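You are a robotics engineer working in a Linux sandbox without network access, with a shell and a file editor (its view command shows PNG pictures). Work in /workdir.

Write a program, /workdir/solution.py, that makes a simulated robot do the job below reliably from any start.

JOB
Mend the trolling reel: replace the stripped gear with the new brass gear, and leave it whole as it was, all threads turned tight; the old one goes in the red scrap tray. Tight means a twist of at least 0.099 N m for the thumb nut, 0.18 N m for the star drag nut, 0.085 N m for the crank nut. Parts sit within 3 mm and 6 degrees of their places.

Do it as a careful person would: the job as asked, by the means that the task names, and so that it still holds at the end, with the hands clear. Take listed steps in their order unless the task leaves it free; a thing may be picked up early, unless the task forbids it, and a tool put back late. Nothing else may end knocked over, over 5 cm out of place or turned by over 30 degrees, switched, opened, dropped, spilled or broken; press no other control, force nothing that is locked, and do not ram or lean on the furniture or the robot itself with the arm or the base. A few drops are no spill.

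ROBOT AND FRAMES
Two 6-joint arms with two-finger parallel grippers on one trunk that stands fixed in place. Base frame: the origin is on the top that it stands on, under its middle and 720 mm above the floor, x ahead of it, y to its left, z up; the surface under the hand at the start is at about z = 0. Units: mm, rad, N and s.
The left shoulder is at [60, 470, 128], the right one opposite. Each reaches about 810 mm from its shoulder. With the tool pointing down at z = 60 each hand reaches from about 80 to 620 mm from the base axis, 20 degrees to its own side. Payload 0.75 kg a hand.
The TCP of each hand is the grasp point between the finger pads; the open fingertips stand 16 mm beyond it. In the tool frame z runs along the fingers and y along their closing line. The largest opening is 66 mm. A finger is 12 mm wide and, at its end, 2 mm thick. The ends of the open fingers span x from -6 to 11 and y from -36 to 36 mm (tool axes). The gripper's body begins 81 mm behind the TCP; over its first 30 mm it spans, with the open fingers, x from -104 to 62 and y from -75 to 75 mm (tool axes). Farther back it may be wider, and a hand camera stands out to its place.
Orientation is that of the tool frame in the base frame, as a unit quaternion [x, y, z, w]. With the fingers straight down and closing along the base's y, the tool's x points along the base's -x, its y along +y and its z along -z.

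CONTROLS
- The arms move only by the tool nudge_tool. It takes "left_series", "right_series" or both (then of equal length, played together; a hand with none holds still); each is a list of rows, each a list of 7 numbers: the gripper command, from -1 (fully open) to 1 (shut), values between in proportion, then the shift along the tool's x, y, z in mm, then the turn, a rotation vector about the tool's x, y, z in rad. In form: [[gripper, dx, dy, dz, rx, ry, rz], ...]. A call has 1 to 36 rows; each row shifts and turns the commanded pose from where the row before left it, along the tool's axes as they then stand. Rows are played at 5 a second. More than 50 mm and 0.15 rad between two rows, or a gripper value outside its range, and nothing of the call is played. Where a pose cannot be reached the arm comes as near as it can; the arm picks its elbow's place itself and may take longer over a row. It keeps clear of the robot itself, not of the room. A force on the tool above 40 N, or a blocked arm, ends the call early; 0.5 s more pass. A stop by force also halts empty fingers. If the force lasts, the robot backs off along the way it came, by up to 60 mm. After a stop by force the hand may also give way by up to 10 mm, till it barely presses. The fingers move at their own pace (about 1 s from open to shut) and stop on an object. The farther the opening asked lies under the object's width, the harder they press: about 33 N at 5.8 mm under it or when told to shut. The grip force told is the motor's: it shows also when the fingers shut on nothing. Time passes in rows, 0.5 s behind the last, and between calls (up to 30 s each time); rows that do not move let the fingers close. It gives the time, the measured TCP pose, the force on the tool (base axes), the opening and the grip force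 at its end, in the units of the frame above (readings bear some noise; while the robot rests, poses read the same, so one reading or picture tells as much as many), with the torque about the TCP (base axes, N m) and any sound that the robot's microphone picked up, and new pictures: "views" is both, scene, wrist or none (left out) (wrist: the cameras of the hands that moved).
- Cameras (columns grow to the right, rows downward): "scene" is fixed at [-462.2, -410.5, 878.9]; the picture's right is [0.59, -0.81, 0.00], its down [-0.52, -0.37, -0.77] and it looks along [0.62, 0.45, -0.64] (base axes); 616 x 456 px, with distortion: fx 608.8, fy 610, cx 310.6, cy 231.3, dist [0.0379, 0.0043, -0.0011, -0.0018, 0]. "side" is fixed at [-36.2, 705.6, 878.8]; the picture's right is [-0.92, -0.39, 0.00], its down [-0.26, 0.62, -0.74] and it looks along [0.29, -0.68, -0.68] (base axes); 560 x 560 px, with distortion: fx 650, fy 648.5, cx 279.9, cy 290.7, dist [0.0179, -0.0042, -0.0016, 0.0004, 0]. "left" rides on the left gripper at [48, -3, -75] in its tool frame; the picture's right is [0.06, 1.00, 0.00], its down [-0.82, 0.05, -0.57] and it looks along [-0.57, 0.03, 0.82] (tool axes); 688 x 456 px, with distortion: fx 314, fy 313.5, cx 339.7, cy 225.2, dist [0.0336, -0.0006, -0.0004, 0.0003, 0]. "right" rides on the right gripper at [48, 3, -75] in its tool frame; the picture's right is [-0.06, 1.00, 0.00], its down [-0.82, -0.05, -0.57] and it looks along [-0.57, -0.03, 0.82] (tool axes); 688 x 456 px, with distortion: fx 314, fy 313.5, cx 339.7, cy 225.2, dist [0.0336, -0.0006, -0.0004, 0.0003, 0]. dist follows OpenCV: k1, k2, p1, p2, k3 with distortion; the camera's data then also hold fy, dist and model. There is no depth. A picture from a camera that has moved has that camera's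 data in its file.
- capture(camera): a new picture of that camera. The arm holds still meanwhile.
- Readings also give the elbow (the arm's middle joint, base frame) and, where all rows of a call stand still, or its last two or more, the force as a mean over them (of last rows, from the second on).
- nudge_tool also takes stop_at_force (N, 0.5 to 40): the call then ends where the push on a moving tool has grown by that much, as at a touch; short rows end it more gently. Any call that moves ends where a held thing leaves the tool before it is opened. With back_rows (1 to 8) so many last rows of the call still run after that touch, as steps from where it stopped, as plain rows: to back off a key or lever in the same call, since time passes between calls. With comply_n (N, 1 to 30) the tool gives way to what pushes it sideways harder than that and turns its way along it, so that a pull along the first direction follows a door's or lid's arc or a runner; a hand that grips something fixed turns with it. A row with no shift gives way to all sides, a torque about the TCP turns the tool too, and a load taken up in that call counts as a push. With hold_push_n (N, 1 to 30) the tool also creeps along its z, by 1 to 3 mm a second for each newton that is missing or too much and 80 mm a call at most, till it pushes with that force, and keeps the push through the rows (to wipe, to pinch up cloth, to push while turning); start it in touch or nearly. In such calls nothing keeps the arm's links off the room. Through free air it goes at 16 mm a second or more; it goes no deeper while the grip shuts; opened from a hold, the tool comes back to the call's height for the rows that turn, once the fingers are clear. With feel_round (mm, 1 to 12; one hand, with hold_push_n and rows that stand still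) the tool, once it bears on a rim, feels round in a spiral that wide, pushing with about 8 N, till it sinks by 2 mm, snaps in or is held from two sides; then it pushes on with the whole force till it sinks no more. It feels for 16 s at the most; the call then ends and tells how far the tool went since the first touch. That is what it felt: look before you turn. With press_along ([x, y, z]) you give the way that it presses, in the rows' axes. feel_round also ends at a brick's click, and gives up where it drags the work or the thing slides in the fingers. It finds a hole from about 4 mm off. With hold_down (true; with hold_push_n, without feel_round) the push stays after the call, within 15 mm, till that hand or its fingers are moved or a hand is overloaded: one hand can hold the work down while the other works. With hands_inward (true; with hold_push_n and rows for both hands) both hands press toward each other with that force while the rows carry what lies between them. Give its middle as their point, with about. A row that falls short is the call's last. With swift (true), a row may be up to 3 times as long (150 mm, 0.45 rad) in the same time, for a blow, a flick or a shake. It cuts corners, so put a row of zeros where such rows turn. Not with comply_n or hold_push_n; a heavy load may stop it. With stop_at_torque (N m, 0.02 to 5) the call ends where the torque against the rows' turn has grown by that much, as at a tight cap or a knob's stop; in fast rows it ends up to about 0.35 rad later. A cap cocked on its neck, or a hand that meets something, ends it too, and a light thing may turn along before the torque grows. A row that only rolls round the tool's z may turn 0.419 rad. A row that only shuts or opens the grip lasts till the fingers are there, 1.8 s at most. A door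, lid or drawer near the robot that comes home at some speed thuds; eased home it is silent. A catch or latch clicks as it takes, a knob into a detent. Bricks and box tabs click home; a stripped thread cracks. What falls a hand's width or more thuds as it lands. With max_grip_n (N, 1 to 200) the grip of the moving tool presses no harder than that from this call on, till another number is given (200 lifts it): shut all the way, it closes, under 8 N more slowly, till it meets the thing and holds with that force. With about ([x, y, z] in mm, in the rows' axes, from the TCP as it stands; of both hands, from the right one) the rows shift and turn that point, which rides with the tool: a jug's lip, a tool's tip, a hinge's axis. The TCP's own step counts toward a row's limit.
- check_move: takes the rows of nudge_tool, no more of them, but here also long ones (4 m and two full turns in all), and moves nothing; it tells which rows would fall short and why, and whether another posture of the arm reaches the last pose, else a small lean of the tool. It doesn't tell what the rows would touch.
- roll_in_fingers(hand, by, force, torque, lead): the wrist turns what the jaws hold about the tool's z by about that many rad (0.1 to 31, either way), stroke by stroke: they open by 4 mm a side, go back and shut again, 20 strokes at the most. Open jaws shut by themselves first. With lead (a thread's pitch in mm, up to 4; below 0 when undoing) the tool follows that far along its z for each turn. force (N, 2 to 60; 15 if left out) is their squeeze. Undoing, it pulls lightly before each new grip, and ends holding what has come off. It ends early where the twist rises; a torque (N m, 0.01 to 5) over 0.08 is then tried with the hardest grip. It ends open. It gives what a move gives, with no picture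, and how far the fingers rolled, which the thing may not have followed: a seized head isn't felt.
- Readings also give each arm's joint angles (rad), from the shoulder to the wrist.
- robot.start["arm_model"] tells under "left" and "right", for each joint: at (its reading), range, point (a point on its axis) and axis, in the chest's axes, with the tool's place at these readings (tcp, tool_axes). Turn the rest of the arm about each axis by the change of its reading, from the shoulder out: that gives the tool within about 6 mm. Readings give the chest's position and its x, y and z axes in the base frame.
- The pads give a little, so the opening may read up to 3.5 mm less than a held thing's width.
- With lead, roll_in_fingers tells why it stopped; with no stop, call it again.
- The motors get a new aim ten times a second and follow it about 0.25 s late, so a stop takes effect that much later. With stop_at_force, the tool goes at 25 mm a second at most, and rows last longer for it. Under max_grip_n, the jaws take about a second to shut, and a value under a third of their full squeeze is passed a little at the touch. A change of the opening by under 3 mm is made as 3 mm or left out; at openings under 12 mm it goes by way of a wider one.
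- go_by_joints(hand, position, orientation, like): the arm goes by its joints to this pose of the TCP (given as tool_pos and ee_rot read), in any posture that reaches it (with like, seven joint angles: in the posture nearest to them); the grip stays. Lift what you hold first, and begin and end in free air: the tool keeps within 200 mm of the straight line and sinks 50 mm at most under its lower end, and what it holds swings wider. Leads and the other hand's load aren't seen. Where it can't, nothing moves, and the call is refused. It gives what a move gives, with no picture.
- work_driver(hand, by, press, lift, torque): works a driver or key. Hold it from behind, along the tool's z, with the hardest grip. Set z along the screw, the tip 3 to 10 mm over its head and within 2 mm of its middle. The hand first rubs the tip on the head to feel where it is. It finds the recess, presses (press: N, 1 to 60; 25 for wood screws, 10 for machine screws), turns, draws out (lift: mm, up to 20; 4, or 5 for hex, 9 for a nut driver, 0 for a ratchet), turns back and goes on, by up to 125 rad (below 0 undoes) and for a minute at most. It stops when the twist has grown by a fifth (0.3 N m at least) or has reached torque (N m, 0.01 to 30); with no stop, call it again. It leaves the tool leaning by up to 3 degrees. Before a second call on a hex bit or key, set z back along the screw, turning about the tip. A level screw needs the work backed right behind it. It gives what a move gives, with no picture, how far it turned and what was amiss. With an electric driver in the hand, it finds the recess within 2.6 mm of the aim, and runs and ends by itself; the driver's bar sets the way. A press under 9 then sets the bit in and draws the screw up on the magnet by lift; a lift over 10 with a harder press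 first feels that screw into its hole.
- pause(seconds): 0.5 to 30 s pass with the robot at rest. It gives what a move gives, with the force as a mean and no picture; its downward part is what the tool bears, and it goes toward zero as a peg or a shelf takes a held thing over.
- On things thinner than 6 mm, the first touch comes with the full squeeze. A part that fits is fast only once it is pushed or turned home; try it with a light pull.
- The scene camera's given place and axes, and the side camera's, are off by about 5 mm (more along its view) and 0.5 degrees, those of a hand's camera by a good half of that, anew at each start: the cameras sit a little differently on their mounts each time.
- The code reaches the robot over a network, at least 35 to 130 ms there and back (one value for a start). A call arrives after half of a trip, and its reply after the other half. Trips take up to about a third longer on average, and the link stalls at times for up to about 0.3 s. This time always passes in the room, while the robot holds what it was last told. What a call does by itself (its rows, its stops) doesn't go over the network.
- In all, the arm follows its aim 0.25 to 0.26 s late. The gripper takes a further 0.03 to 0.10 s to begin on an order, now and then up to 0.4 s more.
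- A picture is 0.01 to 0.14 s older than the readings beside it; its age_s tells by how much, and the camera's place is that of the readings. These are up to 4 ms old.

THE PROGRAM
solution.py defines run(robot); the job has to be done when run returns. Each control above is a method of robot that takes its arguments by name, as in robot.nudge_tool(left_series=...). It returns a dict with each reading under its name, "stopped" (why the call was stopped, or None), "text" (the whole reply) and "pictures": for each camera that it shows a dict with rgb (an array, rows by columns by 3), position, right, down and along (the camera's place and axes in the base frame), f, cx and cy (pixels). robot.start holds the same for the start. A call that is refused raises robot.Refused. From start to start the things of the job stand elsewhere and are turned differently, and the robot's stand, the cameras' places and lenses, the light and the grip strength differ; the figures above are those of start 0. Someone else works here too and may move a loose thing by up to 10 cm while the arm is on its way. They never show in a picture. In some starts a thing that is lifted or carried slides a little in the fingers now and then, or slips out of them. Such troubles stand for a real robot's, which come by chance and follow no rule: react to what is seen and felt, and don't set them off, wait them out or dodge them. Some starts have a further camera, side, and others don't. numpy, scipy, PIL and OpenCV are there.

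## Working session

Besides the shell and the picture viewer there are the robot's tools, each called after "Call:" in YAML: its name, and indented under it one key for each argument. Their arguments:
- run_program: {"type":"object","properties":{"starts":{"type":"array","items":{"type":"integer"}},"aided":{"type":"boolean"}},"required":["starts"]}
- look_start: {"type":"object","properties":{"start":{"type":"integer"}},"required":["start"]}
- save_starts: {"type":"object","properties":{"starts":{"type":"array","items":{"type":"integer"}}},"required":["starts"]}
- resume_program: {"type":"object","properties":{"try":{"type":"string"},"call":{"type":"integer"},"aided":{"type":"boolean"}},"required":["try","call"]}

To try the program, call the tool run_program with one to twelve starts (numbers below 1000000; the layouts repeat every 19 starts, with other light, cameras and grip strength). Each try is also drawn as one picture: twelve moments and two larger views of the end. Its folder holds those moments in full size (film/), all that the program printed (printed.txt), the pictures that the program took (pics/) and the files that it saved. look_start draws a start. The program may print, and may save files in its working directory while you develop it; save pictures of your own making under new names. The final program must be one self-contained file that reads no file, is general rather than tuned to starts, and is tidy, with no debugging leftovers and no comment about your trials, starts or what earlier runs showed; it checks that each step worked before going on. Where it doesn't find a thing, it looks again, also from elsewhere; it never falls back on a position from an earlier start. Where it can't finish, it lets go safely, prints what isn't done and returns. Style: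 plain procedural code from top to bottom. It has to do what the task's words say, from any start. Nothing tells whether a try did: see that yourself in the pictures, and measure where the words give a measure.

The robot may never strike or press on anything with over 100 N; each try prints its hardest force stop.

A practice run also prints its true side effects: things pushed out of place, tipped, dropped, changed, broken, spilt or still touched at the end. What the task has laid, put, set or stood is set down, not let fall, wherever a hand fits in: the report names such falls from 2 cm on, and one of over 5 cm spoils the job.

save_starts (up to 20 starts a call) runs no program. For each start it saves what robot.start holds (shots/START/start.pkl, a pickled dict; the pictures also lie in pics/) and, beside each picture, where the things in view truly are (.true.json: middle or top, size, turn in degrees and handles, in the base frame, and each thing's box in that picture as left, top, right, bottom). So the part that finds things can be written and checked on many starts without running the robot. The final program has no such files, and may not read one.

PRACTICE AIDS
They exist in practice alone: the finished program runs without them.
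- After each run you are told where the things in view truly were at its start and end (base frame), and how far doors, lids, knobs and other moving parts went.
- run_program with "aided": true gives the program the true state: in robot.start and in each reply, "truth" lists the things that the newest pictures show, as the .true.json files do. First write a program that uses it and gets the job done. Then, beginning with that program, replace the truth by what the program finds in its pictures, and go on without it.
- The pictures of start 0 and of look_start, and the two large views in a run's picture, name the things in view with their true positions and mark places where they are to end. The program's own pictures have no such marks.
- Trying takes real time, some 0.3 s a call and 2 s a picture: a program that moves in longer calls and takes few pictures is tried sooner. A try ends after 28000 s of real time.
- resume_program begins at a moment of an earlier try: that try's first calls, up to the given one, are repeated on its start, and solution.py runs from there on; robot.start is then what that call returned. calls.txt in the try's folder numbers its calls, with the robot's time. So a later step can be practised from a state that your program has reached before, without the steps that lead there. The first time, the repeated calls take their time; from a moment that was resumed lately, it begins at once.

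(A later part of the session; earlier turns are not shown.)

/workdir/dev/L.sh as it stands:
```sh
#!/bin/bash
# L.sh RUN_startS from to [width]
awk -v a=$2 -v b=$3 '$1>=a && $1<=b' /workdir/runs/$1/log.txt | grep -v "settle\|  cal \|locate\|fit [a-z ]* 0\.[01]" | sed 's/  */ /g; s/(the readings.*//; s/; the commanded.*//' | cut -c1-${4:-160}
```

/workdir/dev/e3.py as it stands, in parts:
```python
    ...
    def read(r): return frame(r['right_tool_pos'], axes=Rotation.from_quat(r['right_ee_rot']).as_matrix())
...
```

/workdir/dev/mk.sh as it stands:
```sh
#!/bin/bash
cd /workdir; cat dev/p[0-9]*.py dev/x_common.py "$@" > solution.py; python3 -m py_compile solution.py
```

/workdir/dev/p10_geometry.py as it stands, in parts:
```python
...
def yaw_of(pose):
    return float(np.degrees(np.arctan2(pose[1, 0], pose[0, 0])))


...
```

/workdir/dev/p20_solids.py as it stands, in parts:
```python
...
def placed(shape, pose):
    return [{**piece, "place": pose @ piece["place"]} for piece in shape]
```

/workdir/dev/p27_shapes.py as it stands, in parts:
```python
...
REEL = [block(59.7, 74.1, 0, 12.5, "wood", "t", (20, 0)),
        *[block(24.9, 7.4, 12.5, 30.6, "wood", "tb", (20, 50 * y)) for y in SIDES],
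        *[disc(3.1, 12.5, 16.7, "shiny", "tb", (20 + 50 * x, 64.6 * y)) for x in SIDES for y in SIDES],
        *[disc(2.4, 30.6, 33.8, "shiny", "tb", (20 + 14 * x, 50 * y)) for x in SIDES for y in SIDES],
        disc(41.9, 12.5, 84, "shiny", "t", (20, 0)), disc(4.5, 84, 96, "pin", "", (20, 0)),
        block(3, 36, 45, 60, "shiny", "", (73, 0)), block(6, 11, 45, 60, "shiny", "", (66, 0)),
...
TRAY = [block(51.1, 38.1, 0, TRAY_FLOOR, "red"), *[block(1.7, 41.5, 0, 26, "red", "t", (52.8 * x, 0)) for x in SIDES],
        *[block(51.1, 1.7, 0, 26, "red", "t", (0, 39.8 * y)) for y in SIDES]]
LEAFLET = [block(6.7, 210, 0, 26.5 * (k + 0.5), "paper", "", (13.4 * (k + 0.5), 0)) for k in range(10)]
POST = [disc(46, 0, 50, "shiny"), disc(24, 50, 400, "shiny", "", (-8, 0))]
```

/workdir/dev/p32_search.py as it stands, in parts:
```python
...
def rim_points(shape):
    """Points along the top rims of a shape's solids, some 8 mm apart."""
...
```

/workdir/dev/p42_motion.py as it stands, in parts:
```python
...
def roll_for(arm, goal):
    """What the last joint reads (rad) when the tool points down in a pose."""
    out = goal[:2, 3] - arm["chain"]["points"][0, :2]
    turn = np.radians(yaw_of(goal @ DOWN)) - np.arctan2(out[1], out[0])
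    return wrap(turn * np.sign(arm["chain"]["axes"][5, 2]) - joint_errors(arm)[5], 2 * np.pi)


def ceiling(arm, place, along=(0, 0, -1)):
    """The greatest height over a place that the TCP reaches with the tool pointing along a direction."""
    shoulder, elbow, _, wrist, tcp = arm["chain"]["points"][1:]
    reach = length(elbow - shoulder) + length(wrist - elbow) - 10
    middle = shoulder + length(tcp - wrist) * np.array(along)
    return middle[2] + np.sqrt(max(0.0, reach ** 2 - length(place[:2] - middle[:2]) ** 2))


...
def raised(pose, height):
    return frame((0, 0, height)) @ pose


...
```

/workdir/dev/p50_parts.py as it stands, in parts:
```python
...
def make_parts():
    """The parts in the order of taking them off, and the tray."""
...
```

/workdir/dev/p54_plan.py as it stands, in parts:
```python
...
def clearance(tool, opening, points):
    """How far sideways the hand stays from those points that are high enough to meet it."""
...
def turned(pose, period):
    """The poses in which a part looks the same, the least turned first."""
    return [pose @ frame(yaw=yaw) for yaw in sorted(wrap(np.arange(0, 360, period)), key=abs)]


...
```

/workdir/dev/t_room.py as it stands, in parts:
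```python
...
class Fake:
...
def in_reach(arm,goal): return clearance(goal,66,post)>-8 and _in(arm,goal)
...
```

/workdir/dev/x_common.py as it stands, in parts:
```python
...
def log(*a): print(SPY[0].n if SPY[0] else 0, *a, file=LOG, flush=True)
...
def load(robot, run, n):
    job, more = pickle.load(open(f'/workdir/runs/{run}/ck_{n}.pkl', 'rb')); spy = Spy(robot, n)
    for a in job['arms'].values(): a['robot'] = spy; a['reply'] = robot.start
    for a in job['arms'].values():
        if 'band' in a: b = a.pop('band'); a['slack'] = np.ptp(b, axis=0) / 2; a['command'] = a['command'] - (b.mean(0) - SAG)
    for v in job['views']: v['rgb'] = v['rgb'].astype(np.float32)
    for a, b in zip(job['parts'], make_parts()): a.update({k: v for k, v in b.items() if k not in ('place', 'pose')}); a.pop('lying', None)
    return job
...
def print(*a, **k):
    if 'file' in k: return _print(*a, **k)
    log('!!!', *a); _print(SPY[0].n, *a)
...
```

```bash
cd /workdir; cat > /tmp/t.py <<'EOF'
exec(open('/workdir/dev/t_room.py').read().split('rng=')[0])
for f in sorted(glob.glob('/workdir/runs/029_start18/ck_*.pkl')):
    job,more=pickle.load(open(f,'rb'))
    if more[0]!='scrap': continue
    for a,b in zip(job['parts'],make_parts()): a.update({k:x for k,x in b.items() if k not in('place','pose')})
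    arm=job['arm'];arm['robot']=Fake();arm['command']=arm['joints'].copy();p=job['parts'][6];tray=job['parts'][-1]
    print(job['reel'][:2,3],yaw_of(tray['pose']),job['leaflet'][:2,3],yaw_of(job['leaflet']))
    for o in turned(raised(tray['pose'],4),10):
        T=o@p['grip'];print(round(yaw_of(o)),'roll %.1f'%roll_for(arm,T),[round(clearance(T,44,rim_points(s))) for s in (placed(TRAY,tray['pose']),placed(REEL,job['reel']),POST,placed(LEAFLET,job['leaflet']))],in_reach(arm,T),round(ceiling(arm,T[:3,3])))
EOF
python3 /tmp/t.py
```

```text
[ 106. -114.] 102.57225677412822 [ 280. -130.] -12.499999999999998
103 roll -3.1 [0, 86, 57, 100] False 383
113 roll -3.0 [-2, 73, 65, 100] True 383
93 roll 3.0 [-2, 92, 48, 100] True 383
123 roll -2.8 [-3, 68, 68, 100] True 383
83 roll 2.8 [-3, 92, 37, 100] True 383
133 roll -2.6 [-2, 65, 66, 100] True 383
73 roll 2.6 [-2, 86, 46, 100] True 383
143 roll -2.4 [0, 62, 59, 100] True 383
63 roll 2.4 [0, 74, 55, 100] True 383
153 roll -2.3 [1, 72, 48, 100] True 383
53 roll 2.3 [1, 67, 66, 100] True 383
163 roll -2.1 [3, 78, 31, 100] True 382
43 roll 2.1 [3, 57, 73, 100] True 382
173 roll -1.9 [6, 91, 14, 100] True 382
33 roll 1.9 [6, 68, 76, 83] True 382
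-177 roll -1.7 [10, 95, 18, 100] True 382
23 roll 1.7 [10, 73, 74, 84] True 382
-167 roll -1.6 [13, 82, 30, 100] True 381
13 roll 1.6 [13, 81, 66, 88] True 381
-157 roll -1.4 [10, 73, 38, 100] True 381
3 roll 1.4 [10, 95, 55, 99] True 381
-147 roll -1.2 [6, 68, 40, 100] True 381
-7 roll 1.2 [6, 91, 47, 100] True 381
-137 roll -1.0 [3, 50, 37, 100] True 381
-17 roll 1.0 [3, 78, 36, 100] True 381
-127 roll -0.9 [1, 31, 30, 100] True 380
-27 roll 0.9 [1, 72, 48, 100] True 380
-117 roll -0.7 [0, 47, 17, 100] True 380
-37 roll 0.7 [0, 62, 59, 100] True 380
-107 roll -0.5 [-2, 58, 14, 100] True 380
-47 roll 0.5 [-2, 42, 66, 85] True 380
-97 roll -0.3 [-3, 64, 32, 100] True 380
-57 roll 0.4 [-3, 37, 68, 85] True 380
-87 roll -0.2 [-2, 65, 46, 100] True 380
-67 roll 0.2 [-2, 52, 65, 89] True 380
-77 roll 0.0 [0, 61, 57, 99] True 380
```

```bash
cd /workdir; sed -i 's/029_start18/028_start18/' /tmp/t.py; python3 /tmp/t.py | head -22
```

```text
[ 106. -114.] 103.19371695697895 [ 280. -130.] -12.499999999999998
103 roll -0.4 [0, 90, 56, 100] False 95
113 roll -0.6 [-2, 78, 64, 100] False 96
93 roll -0.2 [-2, 97, 47, 100] False 95
123 roll -0.7 [-3, 70, 68, 100] False 97
83 roll -0.0 [-3, 97, 36, 100] False 95
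133 roll -0.9 [-2, 68, 67, 100] False 97
73 roll 0.1 [-2, 91, 48, 100] False 95
143 roll -1.1 [0, 65, 60, 100] False 98
63 roll 0.3 [0, 78, 56, 100] False 95
153 roll -1.2 [1, 75, 49, 100] False 99
53 roll 0.5 [1, 71, 67, 100] False 96
163 roll -1.4 [3, 82, 33, 100] False 100
43 roll 0.7 [3, 59, 74, 100] False 96
173 roll -1.6 [6, 96, 15, 100] False 102
33 roll 0.8 [6, 73, 76, 86] False 97
-177 roll -1.8 [10, 99, 16, 100] False 103
23 roll 1.0 [10, 78, 73, 84] False 98
-167 roll -1.9 [13, 84, 29, 100] False 104
13 roll 1.2 [13, 84, 65, 89] False 99
-157 roll -2.1 [10, 78, 37, 100] False 105
3 roll 1.4 [10, 99, 55, 100] False 100
```

```bash
cd /workdir
dev/mk.sh; mkdir -p dev/old/v8; cp dev/p[0-9]*.py dev/old/v8/
```

```text
(no output)
```

Call:
run_program:
  starts: [112,113,114,115,116,117,118,119,120,121,122,123]
  aided: true

```text
start 112: the program ran to its end; ended at 2073 s after 960 calls; force stops 0; side effects: none; picture: runs/043_start112/film.png
truly, at the start (base frame, mm): new brass gear middle [96.0, -177.0, 8.0], turned 94.0 degrees; reel side cover middle [125.0, -10.0, 100.0], turned -90.0 degrees; reel crank middle [105.0, -10.0, 154.0], turned -90.0 degrees; thumb nut middle [133.0, 21.0, 113.0], turned -90.0 degrees; thumb nut middle [133.0, -41.0, 113.0], turned -90.0 degrees; star drag nut middle [105.0, -12.0, 123.0], turned -90.0 degrees; crank nut middle [105.0, -10.0, 153.0], turned -90.0 degrees; red scrap tray top [39.0, 170.0, 4.0], turned -70.0 degrees; reel leaflet middle [375.0, -94.0, 133.0], turned -77.0 degrees; rod handle leaflet middle [444.0, 730.0, 133.0], turned -90.0 degrees
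truly, at the end (base frame, mm): new brass gear middle [105.0, -10.0, 92.0], turned 94.0 degrees; reel side cover middle [125.0, -10.0, 100.0], turned -91.0 degrees; reel crank middle [105.0, -10.0, 154.0], turned -90.0 degrees; thumb nut middle [133.0, 21.0, 113.0], turned 79.0 degrees; thumb nut middle [133.0, -41.0, 113.0], turned 73.0 degrees; star drag nut middle [107.0, -8.0, 123.0], turned 44.0 degrees; crank nut middle [105.0, -10.0, 153.0], turned 63.0 degrees; stripped gear middle [41.0, 168.0, 12.0], turned 110.0 degrees; red scrap tray top [39.0, 170.0, 4.0], turned -70.0 degrees; rod handle leaflet middle [444.0, 730.0, 133.0], turned -90.0 degrees; reel leaflet middle [375.0, -94.0, 133.0], turned -77.0 degrees
955 The reel is mended, and the old gear is in the scrap tray.

start 113: the program ran to its end; ended at 2159 s after 1024 calls; force stops 0; side effects: none; picture: runs/043_start113/film.png
truly, at the start (base frame, mm): new brass gear middle [138.0, -332.0, 8.0], turned 14.0 degrees; reel side cover middle [125.0, -110.0, 100.0], turned -90.0 degrees; reel crank middle [105.0, -110.0, 154.0], turned -90.0 degrees; thumb nut middle [133.0, -79.0, 113.0], turned -90.0 degrees; thumb nut middle [133.0, -141.0, 113.0], turned -90.0 degrees; star drag nut middle [105.0, -112.0, 123.0], turned -90.0 degrees; crank nut middle [105.0, -110.0, 153.0], turned -90.0 degrees; red scrap tray top [134.0, 96.0, 4.0], turned -77.0 degrees; rod handle leaflet middle [444.0, 630.0, 133.0], turned -90.0 degrees; reel leaflet middle [380.0, -139.0, 133.0], turned -102.0 degrees; reel seat middle [176.0, 765.0, 36.0], turned -74.0 degrees
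truly, at the end (base frame, mm): new brass gear middle [105.0, -110.0, 92.0], turned -35.0 degrees; reel side cover middle [125.0, -110.0, 100.0], turned -89.0 degrees; reel crank middle [105.0, -110.0, 154.0], turned -90.0 degrees; thumb nut middle [133.0, -79.0, 113.0], turned 96.0 degrees; thumb nut middle [133.0, -141.0, 113.0], turned 85.0 degrees; star drag nut middle [107.0, -108.0, 123.0], turned 44.0 degrees; crank nut middle [105.0, -110.0, 153.0], turned 84.0 degrees; stripped gear middle [136.0, 94.0, 12.0], turned -88.0 degrees; red scrap tray top [134.0, 96.0, 4.0], turned -77.0 degrees; rod handle leaflet middle [444.0, 630.0, 133.0], turned -90.0 degrees; reel leaflet middle [380.0, -139.0, 133.0], turned -102.0 degrees
1019 The reel is mended, and the old gear is in the scrap tray.

start 114: the program ran to its end; ended at 2186 s after 1012 calls; force stops 0; side effects: none; picture: runs/043_start114/film.png
truly, at the start (base frame, mm): new brass gear middle [245.0, -94.0, 8.0], turned -46.0 degrees; reel side cover middle [125.0, -110.0, 100.0], turned -90.0 degrees; reel crank middle [105.0, -110.0, 154.0], turned -90.0 degrees; thumb nut middle [133.0, -79.0, 113.0], turned -90.0 degrees; thumb nut middle [133.0, -141.0, 113.0], turned -90.0 degrees; star drag nut middle [105.0, -112.0, 123.0], turned -90.0 degrees; crank nut middle [105.0, -110.0, 153.0], turned -90.0 degrees; red scrap tray top [137.0, 147.0, 4.0], turned -85.0 degrees; rod handle leaflet middle [444.0, 630.0, 133.0], turned -90.0 degrees; reel leaflet middle [434.0, -146.0, 133.0], turned -107.0 degrees; reel seat middle [176.0, 765.0, 36.0], turned -74.0 degrees
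truly, at the end (base frame, mm): new brass gear middle [105.0, -110.0, 92.0], turned -136.0 degrees; reel side cover middle [125.0, -110.0, 100.0], turned -91.0 degrees; reel crank middle [105.0, -110.0, 154.0], turned -90.0 degrees; thumb nut middle [133.0, -79.0, 113.0], turned 99.0 degrees; thumb nut middle [133.0, -141.0, 113.0], turned 84.0 degrees; star drag nut middle [107.0, -108.0, 123.0], turned 46.0 degrees; crank nut middle [105.0, -110.0, 153.0], turned 77.0 degrees; stripped gear middle [137.0, 146.0, 12.0], turned -85.0 degrees; red scrap tray top [137.0, 147.0, 4.0], turned -85.0 degrees; rod handle leaflet middle [444.0, 630.0, 133.0], turned -90.0 degrees; reel leaflet middle [434.0, -146.0, 133.0], turned -107.0 degrees
1007 The reel is mended, and the old gear is in the scrap tray.

start 115: the program ran to its end; ended at 2168 s after 1021 calls; force stops 0; side effects: none; picture: runs/043_start115/film.png
truly, at the start (base frame, mm): new brass gear middle [263.0, -31.0, 8.0], turned 18.0 degrees; reel side cover middle [125.0, -110.0, 100.0], turned -90.0 degrees; reel crank middle [105.0, -110.0, 154.0], turned -90.0 degrees; thumb nut middle [133.0, -79.0, 113.0], turned -90.0 degrees; thumb nut middle [133.0, -141.0, 113.0], turned -90.0 degrees; star drag nut middle [105.0, -112.0, 123.0], turned -90.0 degrees; crank nut middle [105.0, -110.0, 153.0], turned -90.0 degrees; red scrap tray top [123.0, 163.0, 4.0], turned -56.0 degrees; rod handle leaflet middle [444.0, 630.0, 133.0], turned -90.0 degrees; reel leaflet middle [424.0, -130.0, 133.0], turned -91.0 degrees; reel seat middle [176.0, 765.0, 36.0], turned -74.0 degrees; blue trim ring middle [40.0, 633.0, 4.0], turned -121.0 degrees
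truly, at the end (base frame, mm): new brass gear middle [105.0, -110.0, 92.0], turned -69.0 degrees; reel side cover middle [125.0, -110.0, 100.0], turned -91.0 degrees; reel crank middle [105.0, -110.0, 154.0], turned -90.0 degrees; thumb nut middle [133.0, -79.0, 113.0], turned 90.0 degrees; thumb nut middle [133.0, -141.0, 113.0], turned 79.0 degrees; star drag nut middle [107.0, -109.0, 123.0], turned 30.0 degrees; crank nut middle [105.0, -110.0, 153.0], turned 75.0 degrees; stripped gear middle [122.0, 163.0, 12.0], turned 124.0 degrees; red scrap tray top [123.0, 163.0, 4.0], turned -56.0 degrees; rod handle leaflet middle [444.0, 630.0, 133.0], turned -90.0 degrees; reel leaflet middle [424.0, -130.0, 133.0], turned -91.0 degrees; blue trim ring middle [40.0, 633.0, 4.0], turned -121.0 degrees
760 Trouble: the star drag nut does not stand where it should.
1016 The reel is mended, and the old gear is in the scrap tray.

start 116: the program ran to its end; ended at 1923 s after 894 calls; force stops 0; side effects: none; picture: runs/043_start116/film.png
truly, at the start (base frame, mm): new brass gear middle [141.0, -268.0, 8.0], turned -56.0 degrees; reel side cover middle [125.0, -110.0, 100.0], turned -90.0 degrees; reel crank middle [105.0, -110.0, 154.0], turned -90.0 degrees; thumb nut middle [133.0, -79.0, 113.0], turned -90.0 degrees; thumb nut middle [133.0, -141.0, 113.0], turned -90.0 degrees; star drag nut middle [105.0, -112.0, 123.0], turned -90.0 degrees; crank nut middle [105.0, -110.0, 153.0], turned -90.0 degrees; red scrap tray top [142.0, 140.0, 4.0], turned -127.0 degrees; rod handle leaflet middle [444.0, 630.0, 133.0], turned -90.0 degrees; reel leaflet middle [435.0, -99.0, 133.0], turned -102.0 degrees
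truly, at the end (base frame, mm): new brass gear middle [105.0, -110.0, 92.0], turned -97.0 degrees; reel side cover middle [125.0, -110.0, 100.0], turned -90.0 degrees; reel crank middle [105.0, -110.0, 154.0], turned -90.0 degrees; thumb nut middle [133.0, -79.0, 113.0], turned 88.0 degrees; thumb nut middle [133.0, -141.0, 113.0], turned 75.0 degrees; star drag nut middle [107.0, -108.0, 123.0], turned 45.0 degrees; crank nut middle [105.0, -110.0, 153.0], turned 54.0 degrees; stripped gear middle [143.0, 138.0, 12.0], turned -127.0 degrees; red scrap tray top [142.0, 140.0, 4.0], turned -127.0 degrees; rod handle leaflet middle [444.0, 630.0, 133.0], turned -90.0 degrees
889 The reel is mended, and the old gear is in the scrap tray.

start 117: the program ran to its end; ended at 2275 s after 1065 calls; force stops 0; side effects: none; picture: runs/043_start117/film.png
truly, at the start (base frame, mm): new brass gear middle [1.0, -167.0, 8.0], turned -129.0 degrees; reel side cover middle [125.0, -110.0, 100.0], turned -90.0 degrees; reel crank middle [105.0, -110.0, 154.0], turned -90.0 degrees; thumb nut middle [133.0, -79.0, 113.0], turned -90.0 degrees; thumb nut middle [133.0, -141.0, 113.0], turned -90.0 degrees; star drag nut middle [105.0, -112.0, 123.0], turned -90.0 degrees; crank nut middle [105.0, -110.0, 153.0], turned -90.0 degrees; red scrap tray top [160.0, 119.0, 4.0], turned -56.0 degrees; rod handle leaflet middle [444.0, 630.0, 133.0], turned -90.0 degrees; reel leaflet middle [455.0, -93.0, 133.0], turned -87.0 degrees; reel seat middle [176.0, 765.0, 36.0], turned -74.0 degrees; blue trim ring middle [40.0, 633.0, 4.0], turned -121.0 degrees
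truly, at the end (base frame, mm): new brass gear middle [105.0, -110.0, 92.0], turned 142.0 degrees; reel side cover middle [125.0, -110.0, 100.0], turned -90.0 degrees; reel crank middle [105.0, -110.0, 154.0], turned -90.0 degrees; thumb nut middle [133.0, -79.0, 113.0], turned 41.0 degrees; thumb nut middle [133.0, -141.0, 113.0], turned 80.0 degrees; star drag nut middle [107.0, -108.0, 123.0], turned 47.0 degrees; crank nut middle [105.0, -110.0, 153.0], turned 70.0 degrees; stripped gear middle [160.0, 115.0, 12.0], turned 124.0 degrees; red scrap tray top [160.0, 119.0, 4.0], turned -56.0 degrees; rod handle leaflet middle [444.0, 630.0, 133.0], turned -90.0 degrees
637 Trouble: the thumb nut does not stand where it should.
1060 The reel is mended, and the old gear is in the scrap tray.

start 118: the program ran to its end; ended at 2116 s after 999 calls; force stops 0; side effects: none; picture: runs/043_start118/film.png
truly, at the start (base frame, mm): new brass gear middle [118.0, -158.0, 8.0], turned -82.0 degrees; reel side cover middle [125.0, -10.0, 100.0], turned -90.0 degrees; reel crank middle [105.0, -10.0, 154.0], turned -90.0 degrees; thumb nut middle [133.0, 21.0, 113.0], turned -90.0 degrees; thumb nut middle [133.0, -41.0, 113.0], turned -90.0 degrees; star drag nut middle [105.0, -12.0, 123.0], turned -90.0 degrees; crank nut middle [105.0, -10.0, 153.0], turned -90.0 degrees; red scrap tray top [89.0, 164.0, 4.0], turned -76.0 degrees; reel leaflet middle [445.0, -77.0, 133.0], turned -79.0 degrees; red scrap tray middle [89.0, 164.0, 13.0], turned -76.0 degrees
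truly, at the end (base frame, mm): new brass gear middle [105.0, -10.0, 92.0], turned -81.0 degrees; reel side cover middle [125.0, -10.0, 100.0], turned -91.0 degrees; reel crank middle [105.0, -10.0, 154.0], turned -90.0 degrees; thumb nut middle [133.0, 21.0, 113.0], turned 99.0 degrees; thumb nut middle [133.0, -41.0, 113.0], turned 71.0 degrees; star drag nut middle [107.0, -9.0, 123.0], turned 29.0 degrees; crank nut middle [105.0, -10.0, 153.0], turned 105.0 degrees; stripped gear middle [87.0, 161.0, 12.0], turned 105.0 degrees; red scrap tray top [89.0, 164.0, 4.0], turned -76.0 degrees; rod handle leaflet middle [444.0, 730.0, 133.0], turned -90.0 degrees
994 The reel is mended, and the old gear is in the scrap tray.

start 119: the program ran to its end; ended at 2138 s after 979 calls; force stops 0; side effects: none; picture: runs/043_start119/film.png
truly, at the start (base frame, mm): new brass gear middle [98.0, -280.0, 8.0], turned 127.0 degrees; reel side cover middle [125.0, -60.0, 100.0], turned -90.0 degrees; reel crank middle [105.0, -60.0, 154.0], turned -90.0 degrees; thumb nut middle [133.0, -29.0, 113.0], turned -90.0 degrees; thumb nut middle [133.0, -91.0, 113.0], turned -90.0 degrees; star drag nut middle [105.0, -62.0, 123.0], turned -90.0 degrees; crank nut middle [105.0, -60.0, 153.0], turned -90.0 degrees; red scrap tray top [187.0, 145.0, 4.0], turned -99.0 degrees; rod handle leaflet middle [444.0, 680.0, 133.0], turned -90.0 degrees; reel leaflet middle [429.0, -178.0, 133.0], turned -81.0 degrees
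truly, at the end (base frame, mm): new brass gear middle [105.0, -60.0, 92.0], turned 126.0 degrees; reel side cover middle [125.0, -59.0, 100.0], turned -90.0 degrees; reel crank middle [105.0, -60.0, 154.0], turned -90.0 degrees; thumb nut middle [133.0, -29.0, 113.0], turned 100.0 degrees; thumb nut middle [133.0, -91.0, 113.0], turned 76.0 degrees; star drag nut middle [107.0, -58.0, 123.0], turned 46.0 degrees; crank nut middle [105.0, -60.0, 153.0], turned 102.0 degrees; stripped gear middle [188.0, 143.0, 12.0], turned -99.0 degrees; red scrap tray top [187.0, 145.0, 4.0], turned -99.0 degrees; rod handle leaflet middle [444.0, 680.0, 133.0], turned -90.0 degrees; reel leaflet middle [429.0, -178.0, 133.0], turned -81.0 degrees
974 The reel is mended, and the old gear is in the scrap tray.

start 120: the program ran to its end; ended at 2289 s after 1085 calls; force stops 0; side effects: none; picture: runs/043_start120/film.png
truly, at the start (base frame, mm): new brass gear middle [10.0, -143.0, 8.0], turned 8.0 degrees; reel side cover middle [125.0, -110.0, 100.0], turned -90.0 degrees; reel crank middle [105.0, -110.0, 154.0], turned -90.0 degrees; thumb nut middle [133.0, -79.0, 113.0], turned -90.0 degrees; thumb nut middle [133.0, -141.0, 113.0], turned -90.0 degrees; star drag nut middle [105.0, -112.0, 123.0], turned -90.0 degrees; crank nut middle [105.0, -110.0, 153.0], turned -90.0 degrees; red scrap tray top [166.0, 118.0, 4.0], turned -114.0 degrees; rod handle leaflet middle [444.0, 630.0, 133.0], turned -90.0 degrees; reel leaflet middle [481.0, -161.0, 133.0], turned -99.0 degrees; reel seat middle [176.0, 765.0, 36.0], turned -74.0 degrees; blue trim ring middle [40.0, 633.0, 4.0], turned -121.0 degrees
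truly, at the end (base frame, mm): new brass gear middle [105.0, -110.0, 92.0], turned 112.0 degrees; reel side cover middle [125.0, -110.0, 100.0], turned -90.0 degrees; reel crank middle [105.0, -110.0, 154.0], turned -90.0 degrees; thumb nut middle [133.0, -79.0, 113.0], turned 85.0 degrees; thumb nut middle [133.0, -141.0, 113.0], turned 87.0 degrees; star drag nut middle [107.0, -108.0, 123.0], turned 46.0 degrees; crank nut middle [105.0, -110.0, 153.0], turned 34.0 degrees; stripped gear middle [167.0, 115.0, 12.0], turned -114.0 degrees; red scrap tray top [166.0, 118.0, 4.0], turned -114.0 degrees; rod handle leaflet middle [444.0, 630.0, 133.0], turned -90.0 degrees; reel leaflet middle [481.0, -161.0, 133.0], turned -99.0 degrees
509 Trouble: the new gear does not stand where it should.
1080 The reel is mended, and the old gear is in the scrap tray.

start 121: the program ran to its end; ended at 2200 s after 1020 calls; force stops 0; side effects: none; picture: runs/043_start121/film.png
truly, at the start (base frame, mm): new brass gear middle [101.0, -258.0, 8.0], turned -164.0 degrees; reel side cover middle [125.0, -110.0, 100.0], turned -90.0 degrees; reel crank middle [105.0, -110.0, 154.0], turned -90.0 degrees; thumb nut middle [133.0, -79.0, 113.0], turned -90.0 degrees; thumb nut middle [133.0, -141.0, 113.0], turned -90.0 degrees; star drag nut middle [105.0, -112.0, 123.0], turned -90.0 degrees; crank nut middle [105.0, -110.0, 153.0], turned -90.0 degrees; red scrap tray top [195.0, 133.0, 4.0], turned -54.0 degrees; rod handle leaflet middle [444.0, 630.0, 133.0], turned -90.0 degrees; reel leaflet middle [435.0, -102.0, 133.0], turned -85.0 degrees; blue trim ring middle [40.0, 633.0, 4.0], turned -121.0 degrees
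truly, at the end (base frame, mm): new brass gear middle [105.0, -110.0, 92.0], turned -156.0 degrees; reel side cover middle [125.0, -110.0, 100.0], turned -91.0 degrees; reel crank middle [105.0, -110.0, 154.0], turned -90.0 degrees; thumb nut middle [133.0, -79.0, 113.0], turned 84.0 degrees; thumb nut middle [133.0, -141.0, 113.0], turned 83.0 degrees; star drag nut middle [107.0, -108.0, 123.0], turned 46.0 degrees; crank nut middle [105.0, -110.0, 153.0], turned 67.0 degrees; stripped gear middle [193.0, 129.0, 12.0], turned 126.0 degrees; red scrap tray top [195.0, 133.0, 4.0], turned -54.0 degrees; rod handle leaflet middle [444.0, 630.0, 133.0], turned -90.0 degrees
1015 The reel is mended, and the old gear is in the scrap tray.

start 122: the program ran to its end; ended at 2205 s after 1040 calls; force stops 0; side effects: none; picture: runs/043_start122/film.png
truly, at the start (base frame, mm): new brass gear middle [114.0, -142.0, 8.0], turned 86.0 degrees; reel side cover middle [125.0, -10.0, 100.0], turned -90.0 degrees; reel crank middle [105.0, -10.0, 154.0], turned -90.0 degrees; thumb nut middle [133.0, 21.0, 113.0], turned -90.0 degrees; thumb nut middle [133.0, -41.0, 113.0], turned -90.0 degrees; star drag nut middle [105.0, -12.0, 123.0], turned -90.0 degrees; crank nut middle [105.0, -10.0, 153.0], turned -90.0 degrees; red scrap tray top [152.0, 165.0, 4.0], turned -116.0 degrees; reel leaflet middle [416.0, 6.0, 133.0], turned -72.0 degrees; red scrap tray middle [152.0, 165.0, 13.0], turned -116.0 degrees
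truly, at the end (base frame, mm): new brass gear middle [105.0, -10.0, 92.0], turned 86.0 degrees; reel side cover middle [125.0, -10.0, 100.0], turned -90.0 degrees; reel crank middle [105.0, -10.0, 154.0], turned -90.0 degrees; thumb nut middle [133.0, 21.0, 113.0], turned 86.0 degrees; thumb nut middle [133.0, -41.0, 113.0], turned 76.0 degrees; star drag nut middle [107.0, -8.0, 123.0], turned 44.0 degrees; crank nut middle [105.0, -10.0, 153.0], turned 56.0 degrees; stripped gear middle [152.0, 163.0, 12.0], turned -116.0 degrees; red scrap tray top [152.0, 165.0, 4.0], turned -116.0 degrees; rod handle leaflet middle [444.0, 730.0, 133.0], turned -90.0 degrees; red scrap tray middle [152.0, 165.0, 13.0], turned -116.0 degrees
1035 The reel is mended, and the old gear is in the scrap tray.

start 123: the program ran to its end; ended at 2150 s after 1069 calls; force stops 0; side effects: none; picture: runs/043_start123/film.png
truly, at the start (base frame, mm): new brass gear middle [16.0, -96.0, 8.0], turned 19.0 degrees; reel side cover middle [125.0, -10.0, 100.0], turned -90.0 degrees; reel crank middle [105.0, -10.0, 154.0], turned -90.0 degrees; thumb nut middle [133.0, 21.0, 113.0], turned -90.0 degrees; thumb nut middle [133.0, -41.0, 113.0], turned -90.0 degrees; star drag nut middle [105.0, -12.0, 123.0], turned -90.0 degrees; crank nut middle [105.0, -10.0, 153.0], turned -90.0 degrees; reel leaflet middle [326.0, -116.0, 133.0], turned -92.0 degrees; red scrap tray middle [39.0, 210.0, 13.0], turned -90.0 degrees
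truly, at the end (base frame, mm): new brass gear middle [105.0, -10.0, 92.0], turned -90.0 degrees; reel side cover middle [125.0, -10.0, 100.0], turned -90.0 degrees; reel crank middle [105.0, -10.0, 154.0], turned -90.0 degrees; thumb nut middle [133.0, 21.0, 113.0], turned 52.0 degrees; thumb nut middle [133.0, -41.0, 113.0], turned 48.0 degrees; star drag nut middle [104.0, -8.0, 123.0], turned 118.0 degrees; crank nut middle [105.0, -10.0, 153.0], turned 48.0 degrees; stripped gear middle [38.0, 208.0, 12.0], turned 90.0 degrees; red scrap tray top [39.0, 210.0, 4.0], turned -90.0 degrees; rod handle leaflet middle [444.0, 730.0, 133.0], turned -90.0 degrees; reel leaflet middle [326.0, -116.0, 133.0], turned -92.0 degrees
127 Trouble: the crank has slipped out of the fingers.
1064 The reel is mended, and the old gear is in the scrap tray.
```

```bash
cd /workdir
dev/L.sh 043_start123 112 175 170 | grep -v "sight.* 0.00" | head -50; python3 dev/stats.py 043 | cut -c1-220
```

```text
114 fit crank nut 0.75 53 [ 148.7 -268.7 -0.4] yaw 89.9 lean 0.1 by [ 0.5 1.9 -0. ] T [158.0, -285.0] z0.0 yaw -116.0 tilt 0
114 < set_down 12 None
114 CHECKPOINT park crank nut t 203.8 21:53
115 spot [ 0. -195. 0.] yaw 0.0 lean 0.0
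115 > take_off crank right
119 fit crank 0.87 180 [ 94.1 6.1 137.3] yaw 0.2 lean 0.1 by [0.1 0.1 0.3] T [105.0, -10.0] z137.0 yaw -90.0 tilt 0
119 on pin True match 0.70
122 fit crank 0.86 211 [ 94.1 6. 137.6] yaw 0.2 lean 0.2 by [ 0.1 -0. 0.3] T [105.0, -10.0] z137.0 yaw -90.0 tilt 0
122 on pin True match 0.73
124 fit crank 0.84 277 [ 94. 5.9 137.8] yaw 0.0 lean 0.2 by [-0. -0.1 0.2] T [105.0, -10.0] z137.0 yaw -90.0 tilt 0
124 on pin True match 0.70
125 grip t 222.6 tip [ 94.1 8.5 138.7] yaw 90.2 lean 0.2 w 18.7 32.7 F [-0.3, -0.1, 1.5] Tz -0.01 q6 -0.10
126 push to 158.7 t 225.1 tip [ 94.5 7.9 159.1] yaw 90.1 lean 0.1 w 18.7 33.1 F [1.6, 5.7, 0.0] Tz -0.03 q6 -0.10
126 < take_off 11 None
126 > set_down crank right
127 # nudge_tool stopped in row 5 (right hand): the held thing left the tool
127 !!! Trouble: the crank has slipped out of the fingers.
127 > free_hand
130 < free_hand 3
130 > search crank
133 fit crank 0.86 175 [ 94. 6.1 137.4] yaw 0.1 lean 0.2 by [0. 0.1 0.4] T [105.0, -10.0] z137.0 yaw -90.0 tilt 0
133 on pin True match 0.73
133 < search 3 reel [ 94. 6. 137.4] yaw 0.1 lean 0.0
134 spot [ 0. -195. 0.] yaw 0.0 lean 0.0
134 > take_off crank right
137 fit crank 0.85 170 [ 94.1 6.2 137.4] yaw 0.2 lean 0.2 by [0.1 0.2 0. ] T [105.0, -10.0] z137.0 yaw -90.0 tilt 0
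137 on pin True match 0.72
140 fit crank 0.87 202 [ 94.1 6.2 137.5] yaw 0.1 lean 0.3 by [0.1 0.2 0.1] T [105.0, -10.0] z137.0 yaw -90.0 tilt 0
140 on pin True match 0.72
143 fit crank 0.83 269 [ 94. 6. 137.7] yaw -0.0 lean 0.3 by [-0. 0. 0.2] T [105.0, -10.0] z137.0 yaw -90.0 tilt 0
143 on pin True match 0.70
151 grip t 264.9 tip [ 94.1 9.4 139.5] yaw 89.9 lean 0.1 w 18.7 32.8 F [-0.6, -3.6, 0.4] Tz -0.03 q6 -0.10
152 push to 159.5 t 267.5 tip [ 94. 9.4 161. ] yaw 89.9 lean 0.5 w 18.7 32.5 F [0.9, -6.7, -3.5] Tz 0.0 q6 -0.10
152 < take_off 18 None
152 > set_down crank right
156 fit crank 0.90 289 [ 1.9 -196.1 43.7] yaw 0.1 lean 0.9 by [-0. -0.2 0.4] T [11.0, -210.0] z43.0 yaw -90.0 tilt 1
156 held True [3.7 0. 1.4] [-0.1 0.5 -0. ] moved [-0. -0.2 0.4 -0.4 0.1 -0. ] w 18.7
160 push to 2.4 t 285.7 tip [ -0.3 -191.2 2.6] yaw 90.0 lean 0.4 w 18.7 33.1 F [-1.9, 6.7, -2.5] Tz -0.05 q6 0.18
161 push to 0.4 t 287.4 tip [ 0.3 -192.1 1.4] yaw 89.9 lean 0.5 w 18.7 33.0 F [-0.9, -3.4, -3.0] Tz -0.03 q6 0.19
162 push to -1.6 t 289.2 tip [ 0. -191.1 1.2] yaw 90.1 lean 0.7 w 18.7 32.9 F [1.8, -5.5, -1.1] Tz 0.0 q6 0.18
166 fit crank 0.67 143 [ -0.2 -194.9 -0.3] yaw 0.1 lean 0.3 by [-0.1 -0.3 -0.1] T [8.0, -210.0] z0.0 yaw -90.0 tilt 0
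166 < set_down 14 None
166 CHECKPOINT park crank t 295.6 21:54
167 spot [ 75. -270. 0.] yaw 90.0 lean 0.0
167 > take_off star drag nut right
171 fit star drag nut 0.71 88 [ 94.1 6. 115.4] yaw -54.0 lean 0.1 by [ 0.1 0. -0.6] T [105.0, -12.0] z116.0 yaw -90.0 tilt 0
171 on pin True match 0.87
175 fit star drag nut 0.69 152 [ 93.9 6.1 115.8] yaw -54.0 lean 0.3 by [-0.1 0.1 0.5] T [105.0, -12.0] z116.0 yaw -90.0 tilt 0
175 on pin True match 0.83
pin: match share dz
  crank          n= 52 | 0.66 0.67 0.70 0.72 0.74 | 0.67 0.80 0.87 0.91 0.92 | 0.00 0.20 0.45 0.70 1.70
  star drag nut  n=228 | 0.77 0.80 0.83 0.85 0.88 | 0.50 0.56 0.70 0.79 0.84 | -1.10 -0.50 -0.30 0.20 0.50
  side cover     n= 48 | 0.70 0.71 0.75 0.91 0.92 | 0.82 0.84 0.92 0.94 0.96 | -0.60 -0.30 -0.20 0.13 0.40
  new gear       n= 12 | 0.66 0.66 0.68 0.71 0.71 | 0.58 0.62 0.66 0.72 0.78 | -2.40 -1.21 0.15 1.23 1.30
  thumb nut      n= 24 | 0.85 0.88 0.90 0.93 0.93 | 0.96 1.00 1.00 1.00 1.00 | -0.90 -0.70 0.25 0.90 1.30
  crank nut      n= 12 | 0.74 0.74 0.76 0.80 0.80 | 0.47 0.49 0.59 0.68 0.69 | -0.90 -0.70 -0.55 -0.20 -0.10
held: share dz
  crank nut      n= 41 | 0.49 0.54 0.61 0.72 0.80 | -1.90 -1.10 -0.20 0.10 0.80
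  crank          n= 51 | 0.75 0.80 0.88 0.91 0.94 | -1.00 0.20 1.40 2.10 2.40
  star drag nut  n= 52 | 0.50 0.72 0.82 0.87 0.89 | -2.30 -0.70 -0.15 0.40 2.00
  thumb nut      n= 80 | 0.40 0.51 0.85 1.00 1.00 | -1.90 -0.61 0.00 0.80 1.90
  side cover     n= 54 | 0.66 0.71 0.81 0.88 0.91 | -0.50 -0.17 0.75 2.30 3.30
  old gear       n= 20 | 0.29 0.36 0.48 0.59 0.62 | -1.10 -0.71 0.20 1.12 1.70
  new gear       n= 48 | 0.65 0.69 0.73 0.76 0.79 | -1.20 -0.70 -0.30 0.30 0.90
sight: match share
  new gear       n= 42 | 0.00 0.73 0.85 0.90 0.95 | 0.44 0.58 0.75 0.87 0.90
  crank nut      n= 30 | 0.84 0.85 0.89 0.92 0.94 | 0.62 0.69 0.80 0.84 0.86
  crank          n= 30 | 0.61 0.63 0.66 0.69 0.72 | 0.55 0.66 0.77 0.86 0.88
  star drag nut  n= 32 | 0.66 0.88 0.89 0.91 0.92 | 0.62 0.71 0.78 0.86 0.98
  thumb nut      n= 61 | 0.80 0.83 0.86 0.90 0.93 | 0.70 0.80 1.00 1.00 1.00
  side cover     n=132 | 0.00 0.00 0.00 0.87 0.94 | 0.56 0.61 0.86 0.95 0.98
  scrap tray     n= 37 | 0.00 0.76 0.86 0.93 0.96 | 0.02 0.58 0.95 1.00 1.00
  old gear       n= 31 | 0.80 0.83 0.86 0.88 0.89 | 0.42 0.48 0.54 0.62 0.68
false: match share
  scrap tray     n= 67 | 0.00 0.00 0.57 0.82 0.94 | 0.00 0.00 0.00 0.62 1.00
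  new gear       n= 55 | 0.00 0.00 0.00 0.86 0.94 | 0.00 0.00 0.00 0.74 0.98
  crank nut      n=  6 | 0.85 0.86 0.89 0.92 0.92 | 0.67 0.69 0.73 0.77 0.79
  crank          n=  6 | 0.65 0.66 0.67 0.69 0.70 | 0.67 0.69 0.76 0.86 0.87
  star drag nut  n=  6 | 0.86 0.87 0.89 0.91 0.91 | 0.57 0.58 0.67 0.77 0.77
  thumb nut      n= 14 | 0.00 0.26 0.88 0.91 0.92 | 0.00 0.24 1.00 1.00 1.00
  old gear       n=  5 | 0.83 0.85 0.88 0.89 0.89 | 0.51 0.51 0.57 0.60 0.62
  side cover     n= 12 | 0.00 0.00 0.00 0.87 0.92 | 0.61 0.63 0.84 0.88 0.88
```

View /workdir/runs/043_start123/film.png

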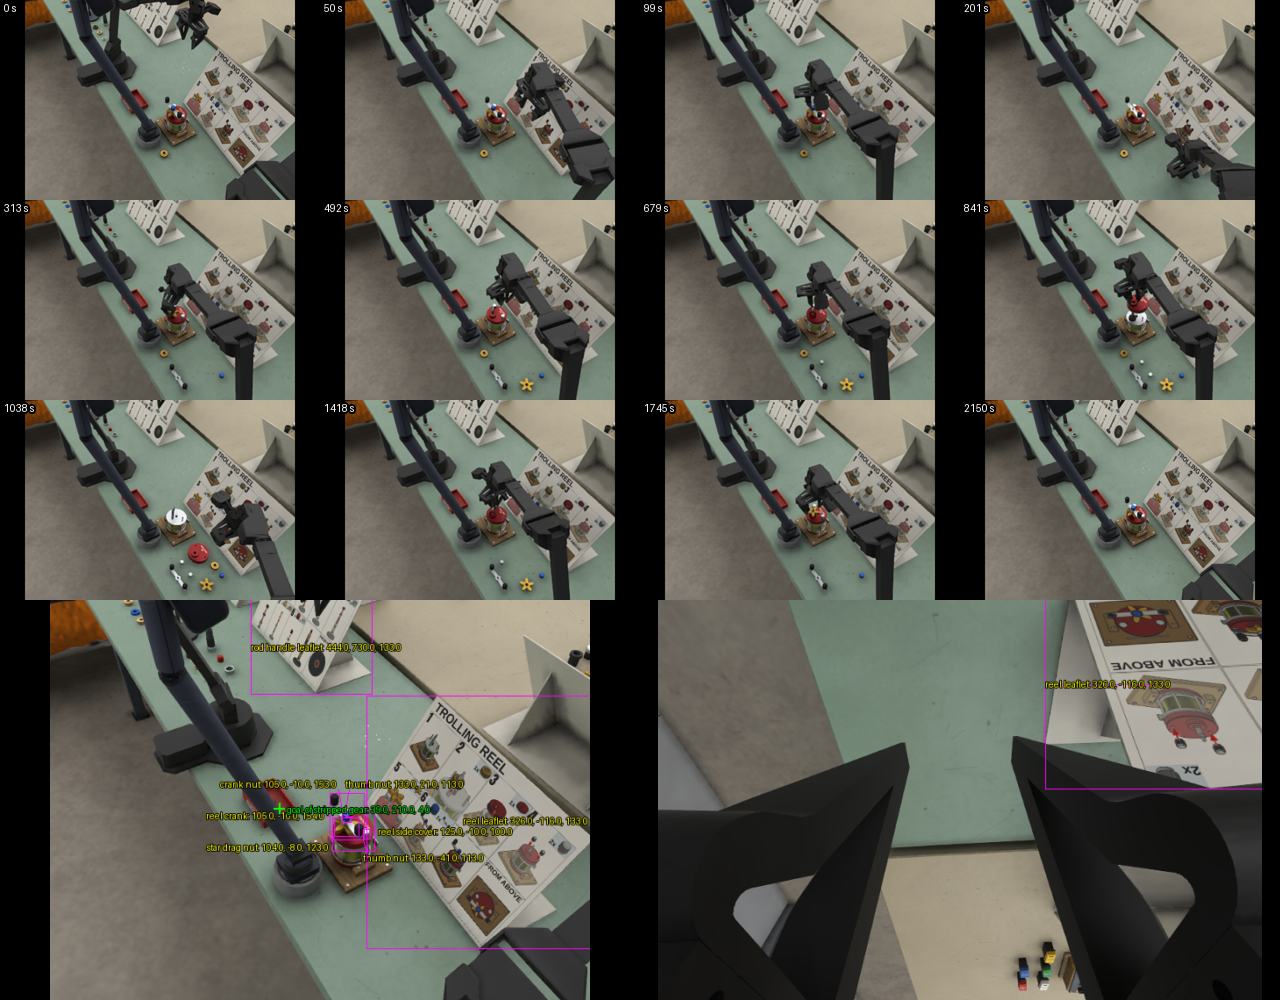

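```bash
cd /workdir; cat > dev/tw.py <<'EOF'
"""last twists of each tightening, less the friction"""
import sys,glob,re,numpy as np
for run in sorted(glob.glob('/workdir/runs/'+sys.argv[1]+'*')):
    L=open(run+'/log.txt').read().split('\n');fr=float([l for l in L if 'friction' in l and '#' not in l][0].split()[-1]);row=[];tw=[]
    for i,l in enumerate(L):
        if '> tighten' in l: name=l.split('tighten')[1].split()[0];tw=[]
        if ' twists ' in l: tw+=[int(x.split('/')[0]) for x in l.split('twists')[1].split()]
        if '< tighten' in l: row.append('%s %s %.2f n%d'%(name,l.split()[-1][0],np.mean(tw[-4:])/100-fr,len(tw)))
    print(run.split('/')[-1],'fr %.3f'%fr,' | '.join(row))
EOF
python3 dev/tw.py 043; cat runs/043*/log.txt | grep "  # " | sed 's/^[0-9]* *//; s/[-0-9.]\+/N/g' | cut -c1-110 | sort | uniq -c | sort -rn | head -20
```

```text
043_start112 fr 0.037 thumb T 0.22 n4 | thumb T 0.19 n4 | star T 0.27 n4 | crank T 0.17 n11
043_start113 fr 0.034 thumb T 0.21 n4 | thumb T 0.16 n4 | star T 0.29 n7 | crank T 0.16 n9
043_start114 fr 0.049 thumb T 0.17 n5 | thumb T 0.16 n6 | star T 0.29 n4 | crank T 0.15 n16
043_start115 fr 0.036 thumb T 0.16 n5 | thumb T 0.16 n4 | star T 0.27 n5 | crank T 0.16 n7
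043_start116 fr 0.028 thumb T 0.16 n4 | thumb T 0.23 n4 | star T 0.28 n6 | crank T 0.15 n11
043_start117 fr 0.022 thumb T 0.17 n19 | thumb T 0.18 n4 | star T 0.28 n5 | crank T 0.30 n4
043_start118 fr 0.019 thumb T 0.17 n18 | thumb T 0.22 n4 | star T 0.28 n4 | crank T 0.16 n20
043_start119 fr 0.047 thumb T 0.16 n8 | thumb T 0.17 n6 | star T 0.25 n4 | crank T 0.16 n5
043_start120 fr 0.025 thumb T 0.23 n4 | thumb T 0.16 n9 | star T 0.31 n4 | crank T 0.16 n4
043_start121 fr 0.039 thumb T 0.21 n4 | thumb T 0.18 n4 | star T 0.28 n4 | crank T 0.15 n7
043_start122 fr 0.028 thumb T 0.17 n7 | thumb T 0.16 n4 | star T 0.30 n4 | crank T 0.15 n19
043_start123 fr 0.038 thumb T 0.20 n4 | thumb T 0.18 n22 | star T 0.26 n5 | crank T 0.16 n12
     48 # nudge_tool stopped in row N (right hand): the torque grew by the amount asked; the commanded pose is now the
      3 # check_move right hand would fall short: row N (row N: the arm would meet the robot's body; short by N mm and
      1 # nudge_tool stopped in row N (right hand): the held thing left the tool; the commanded pose is now the measur
```

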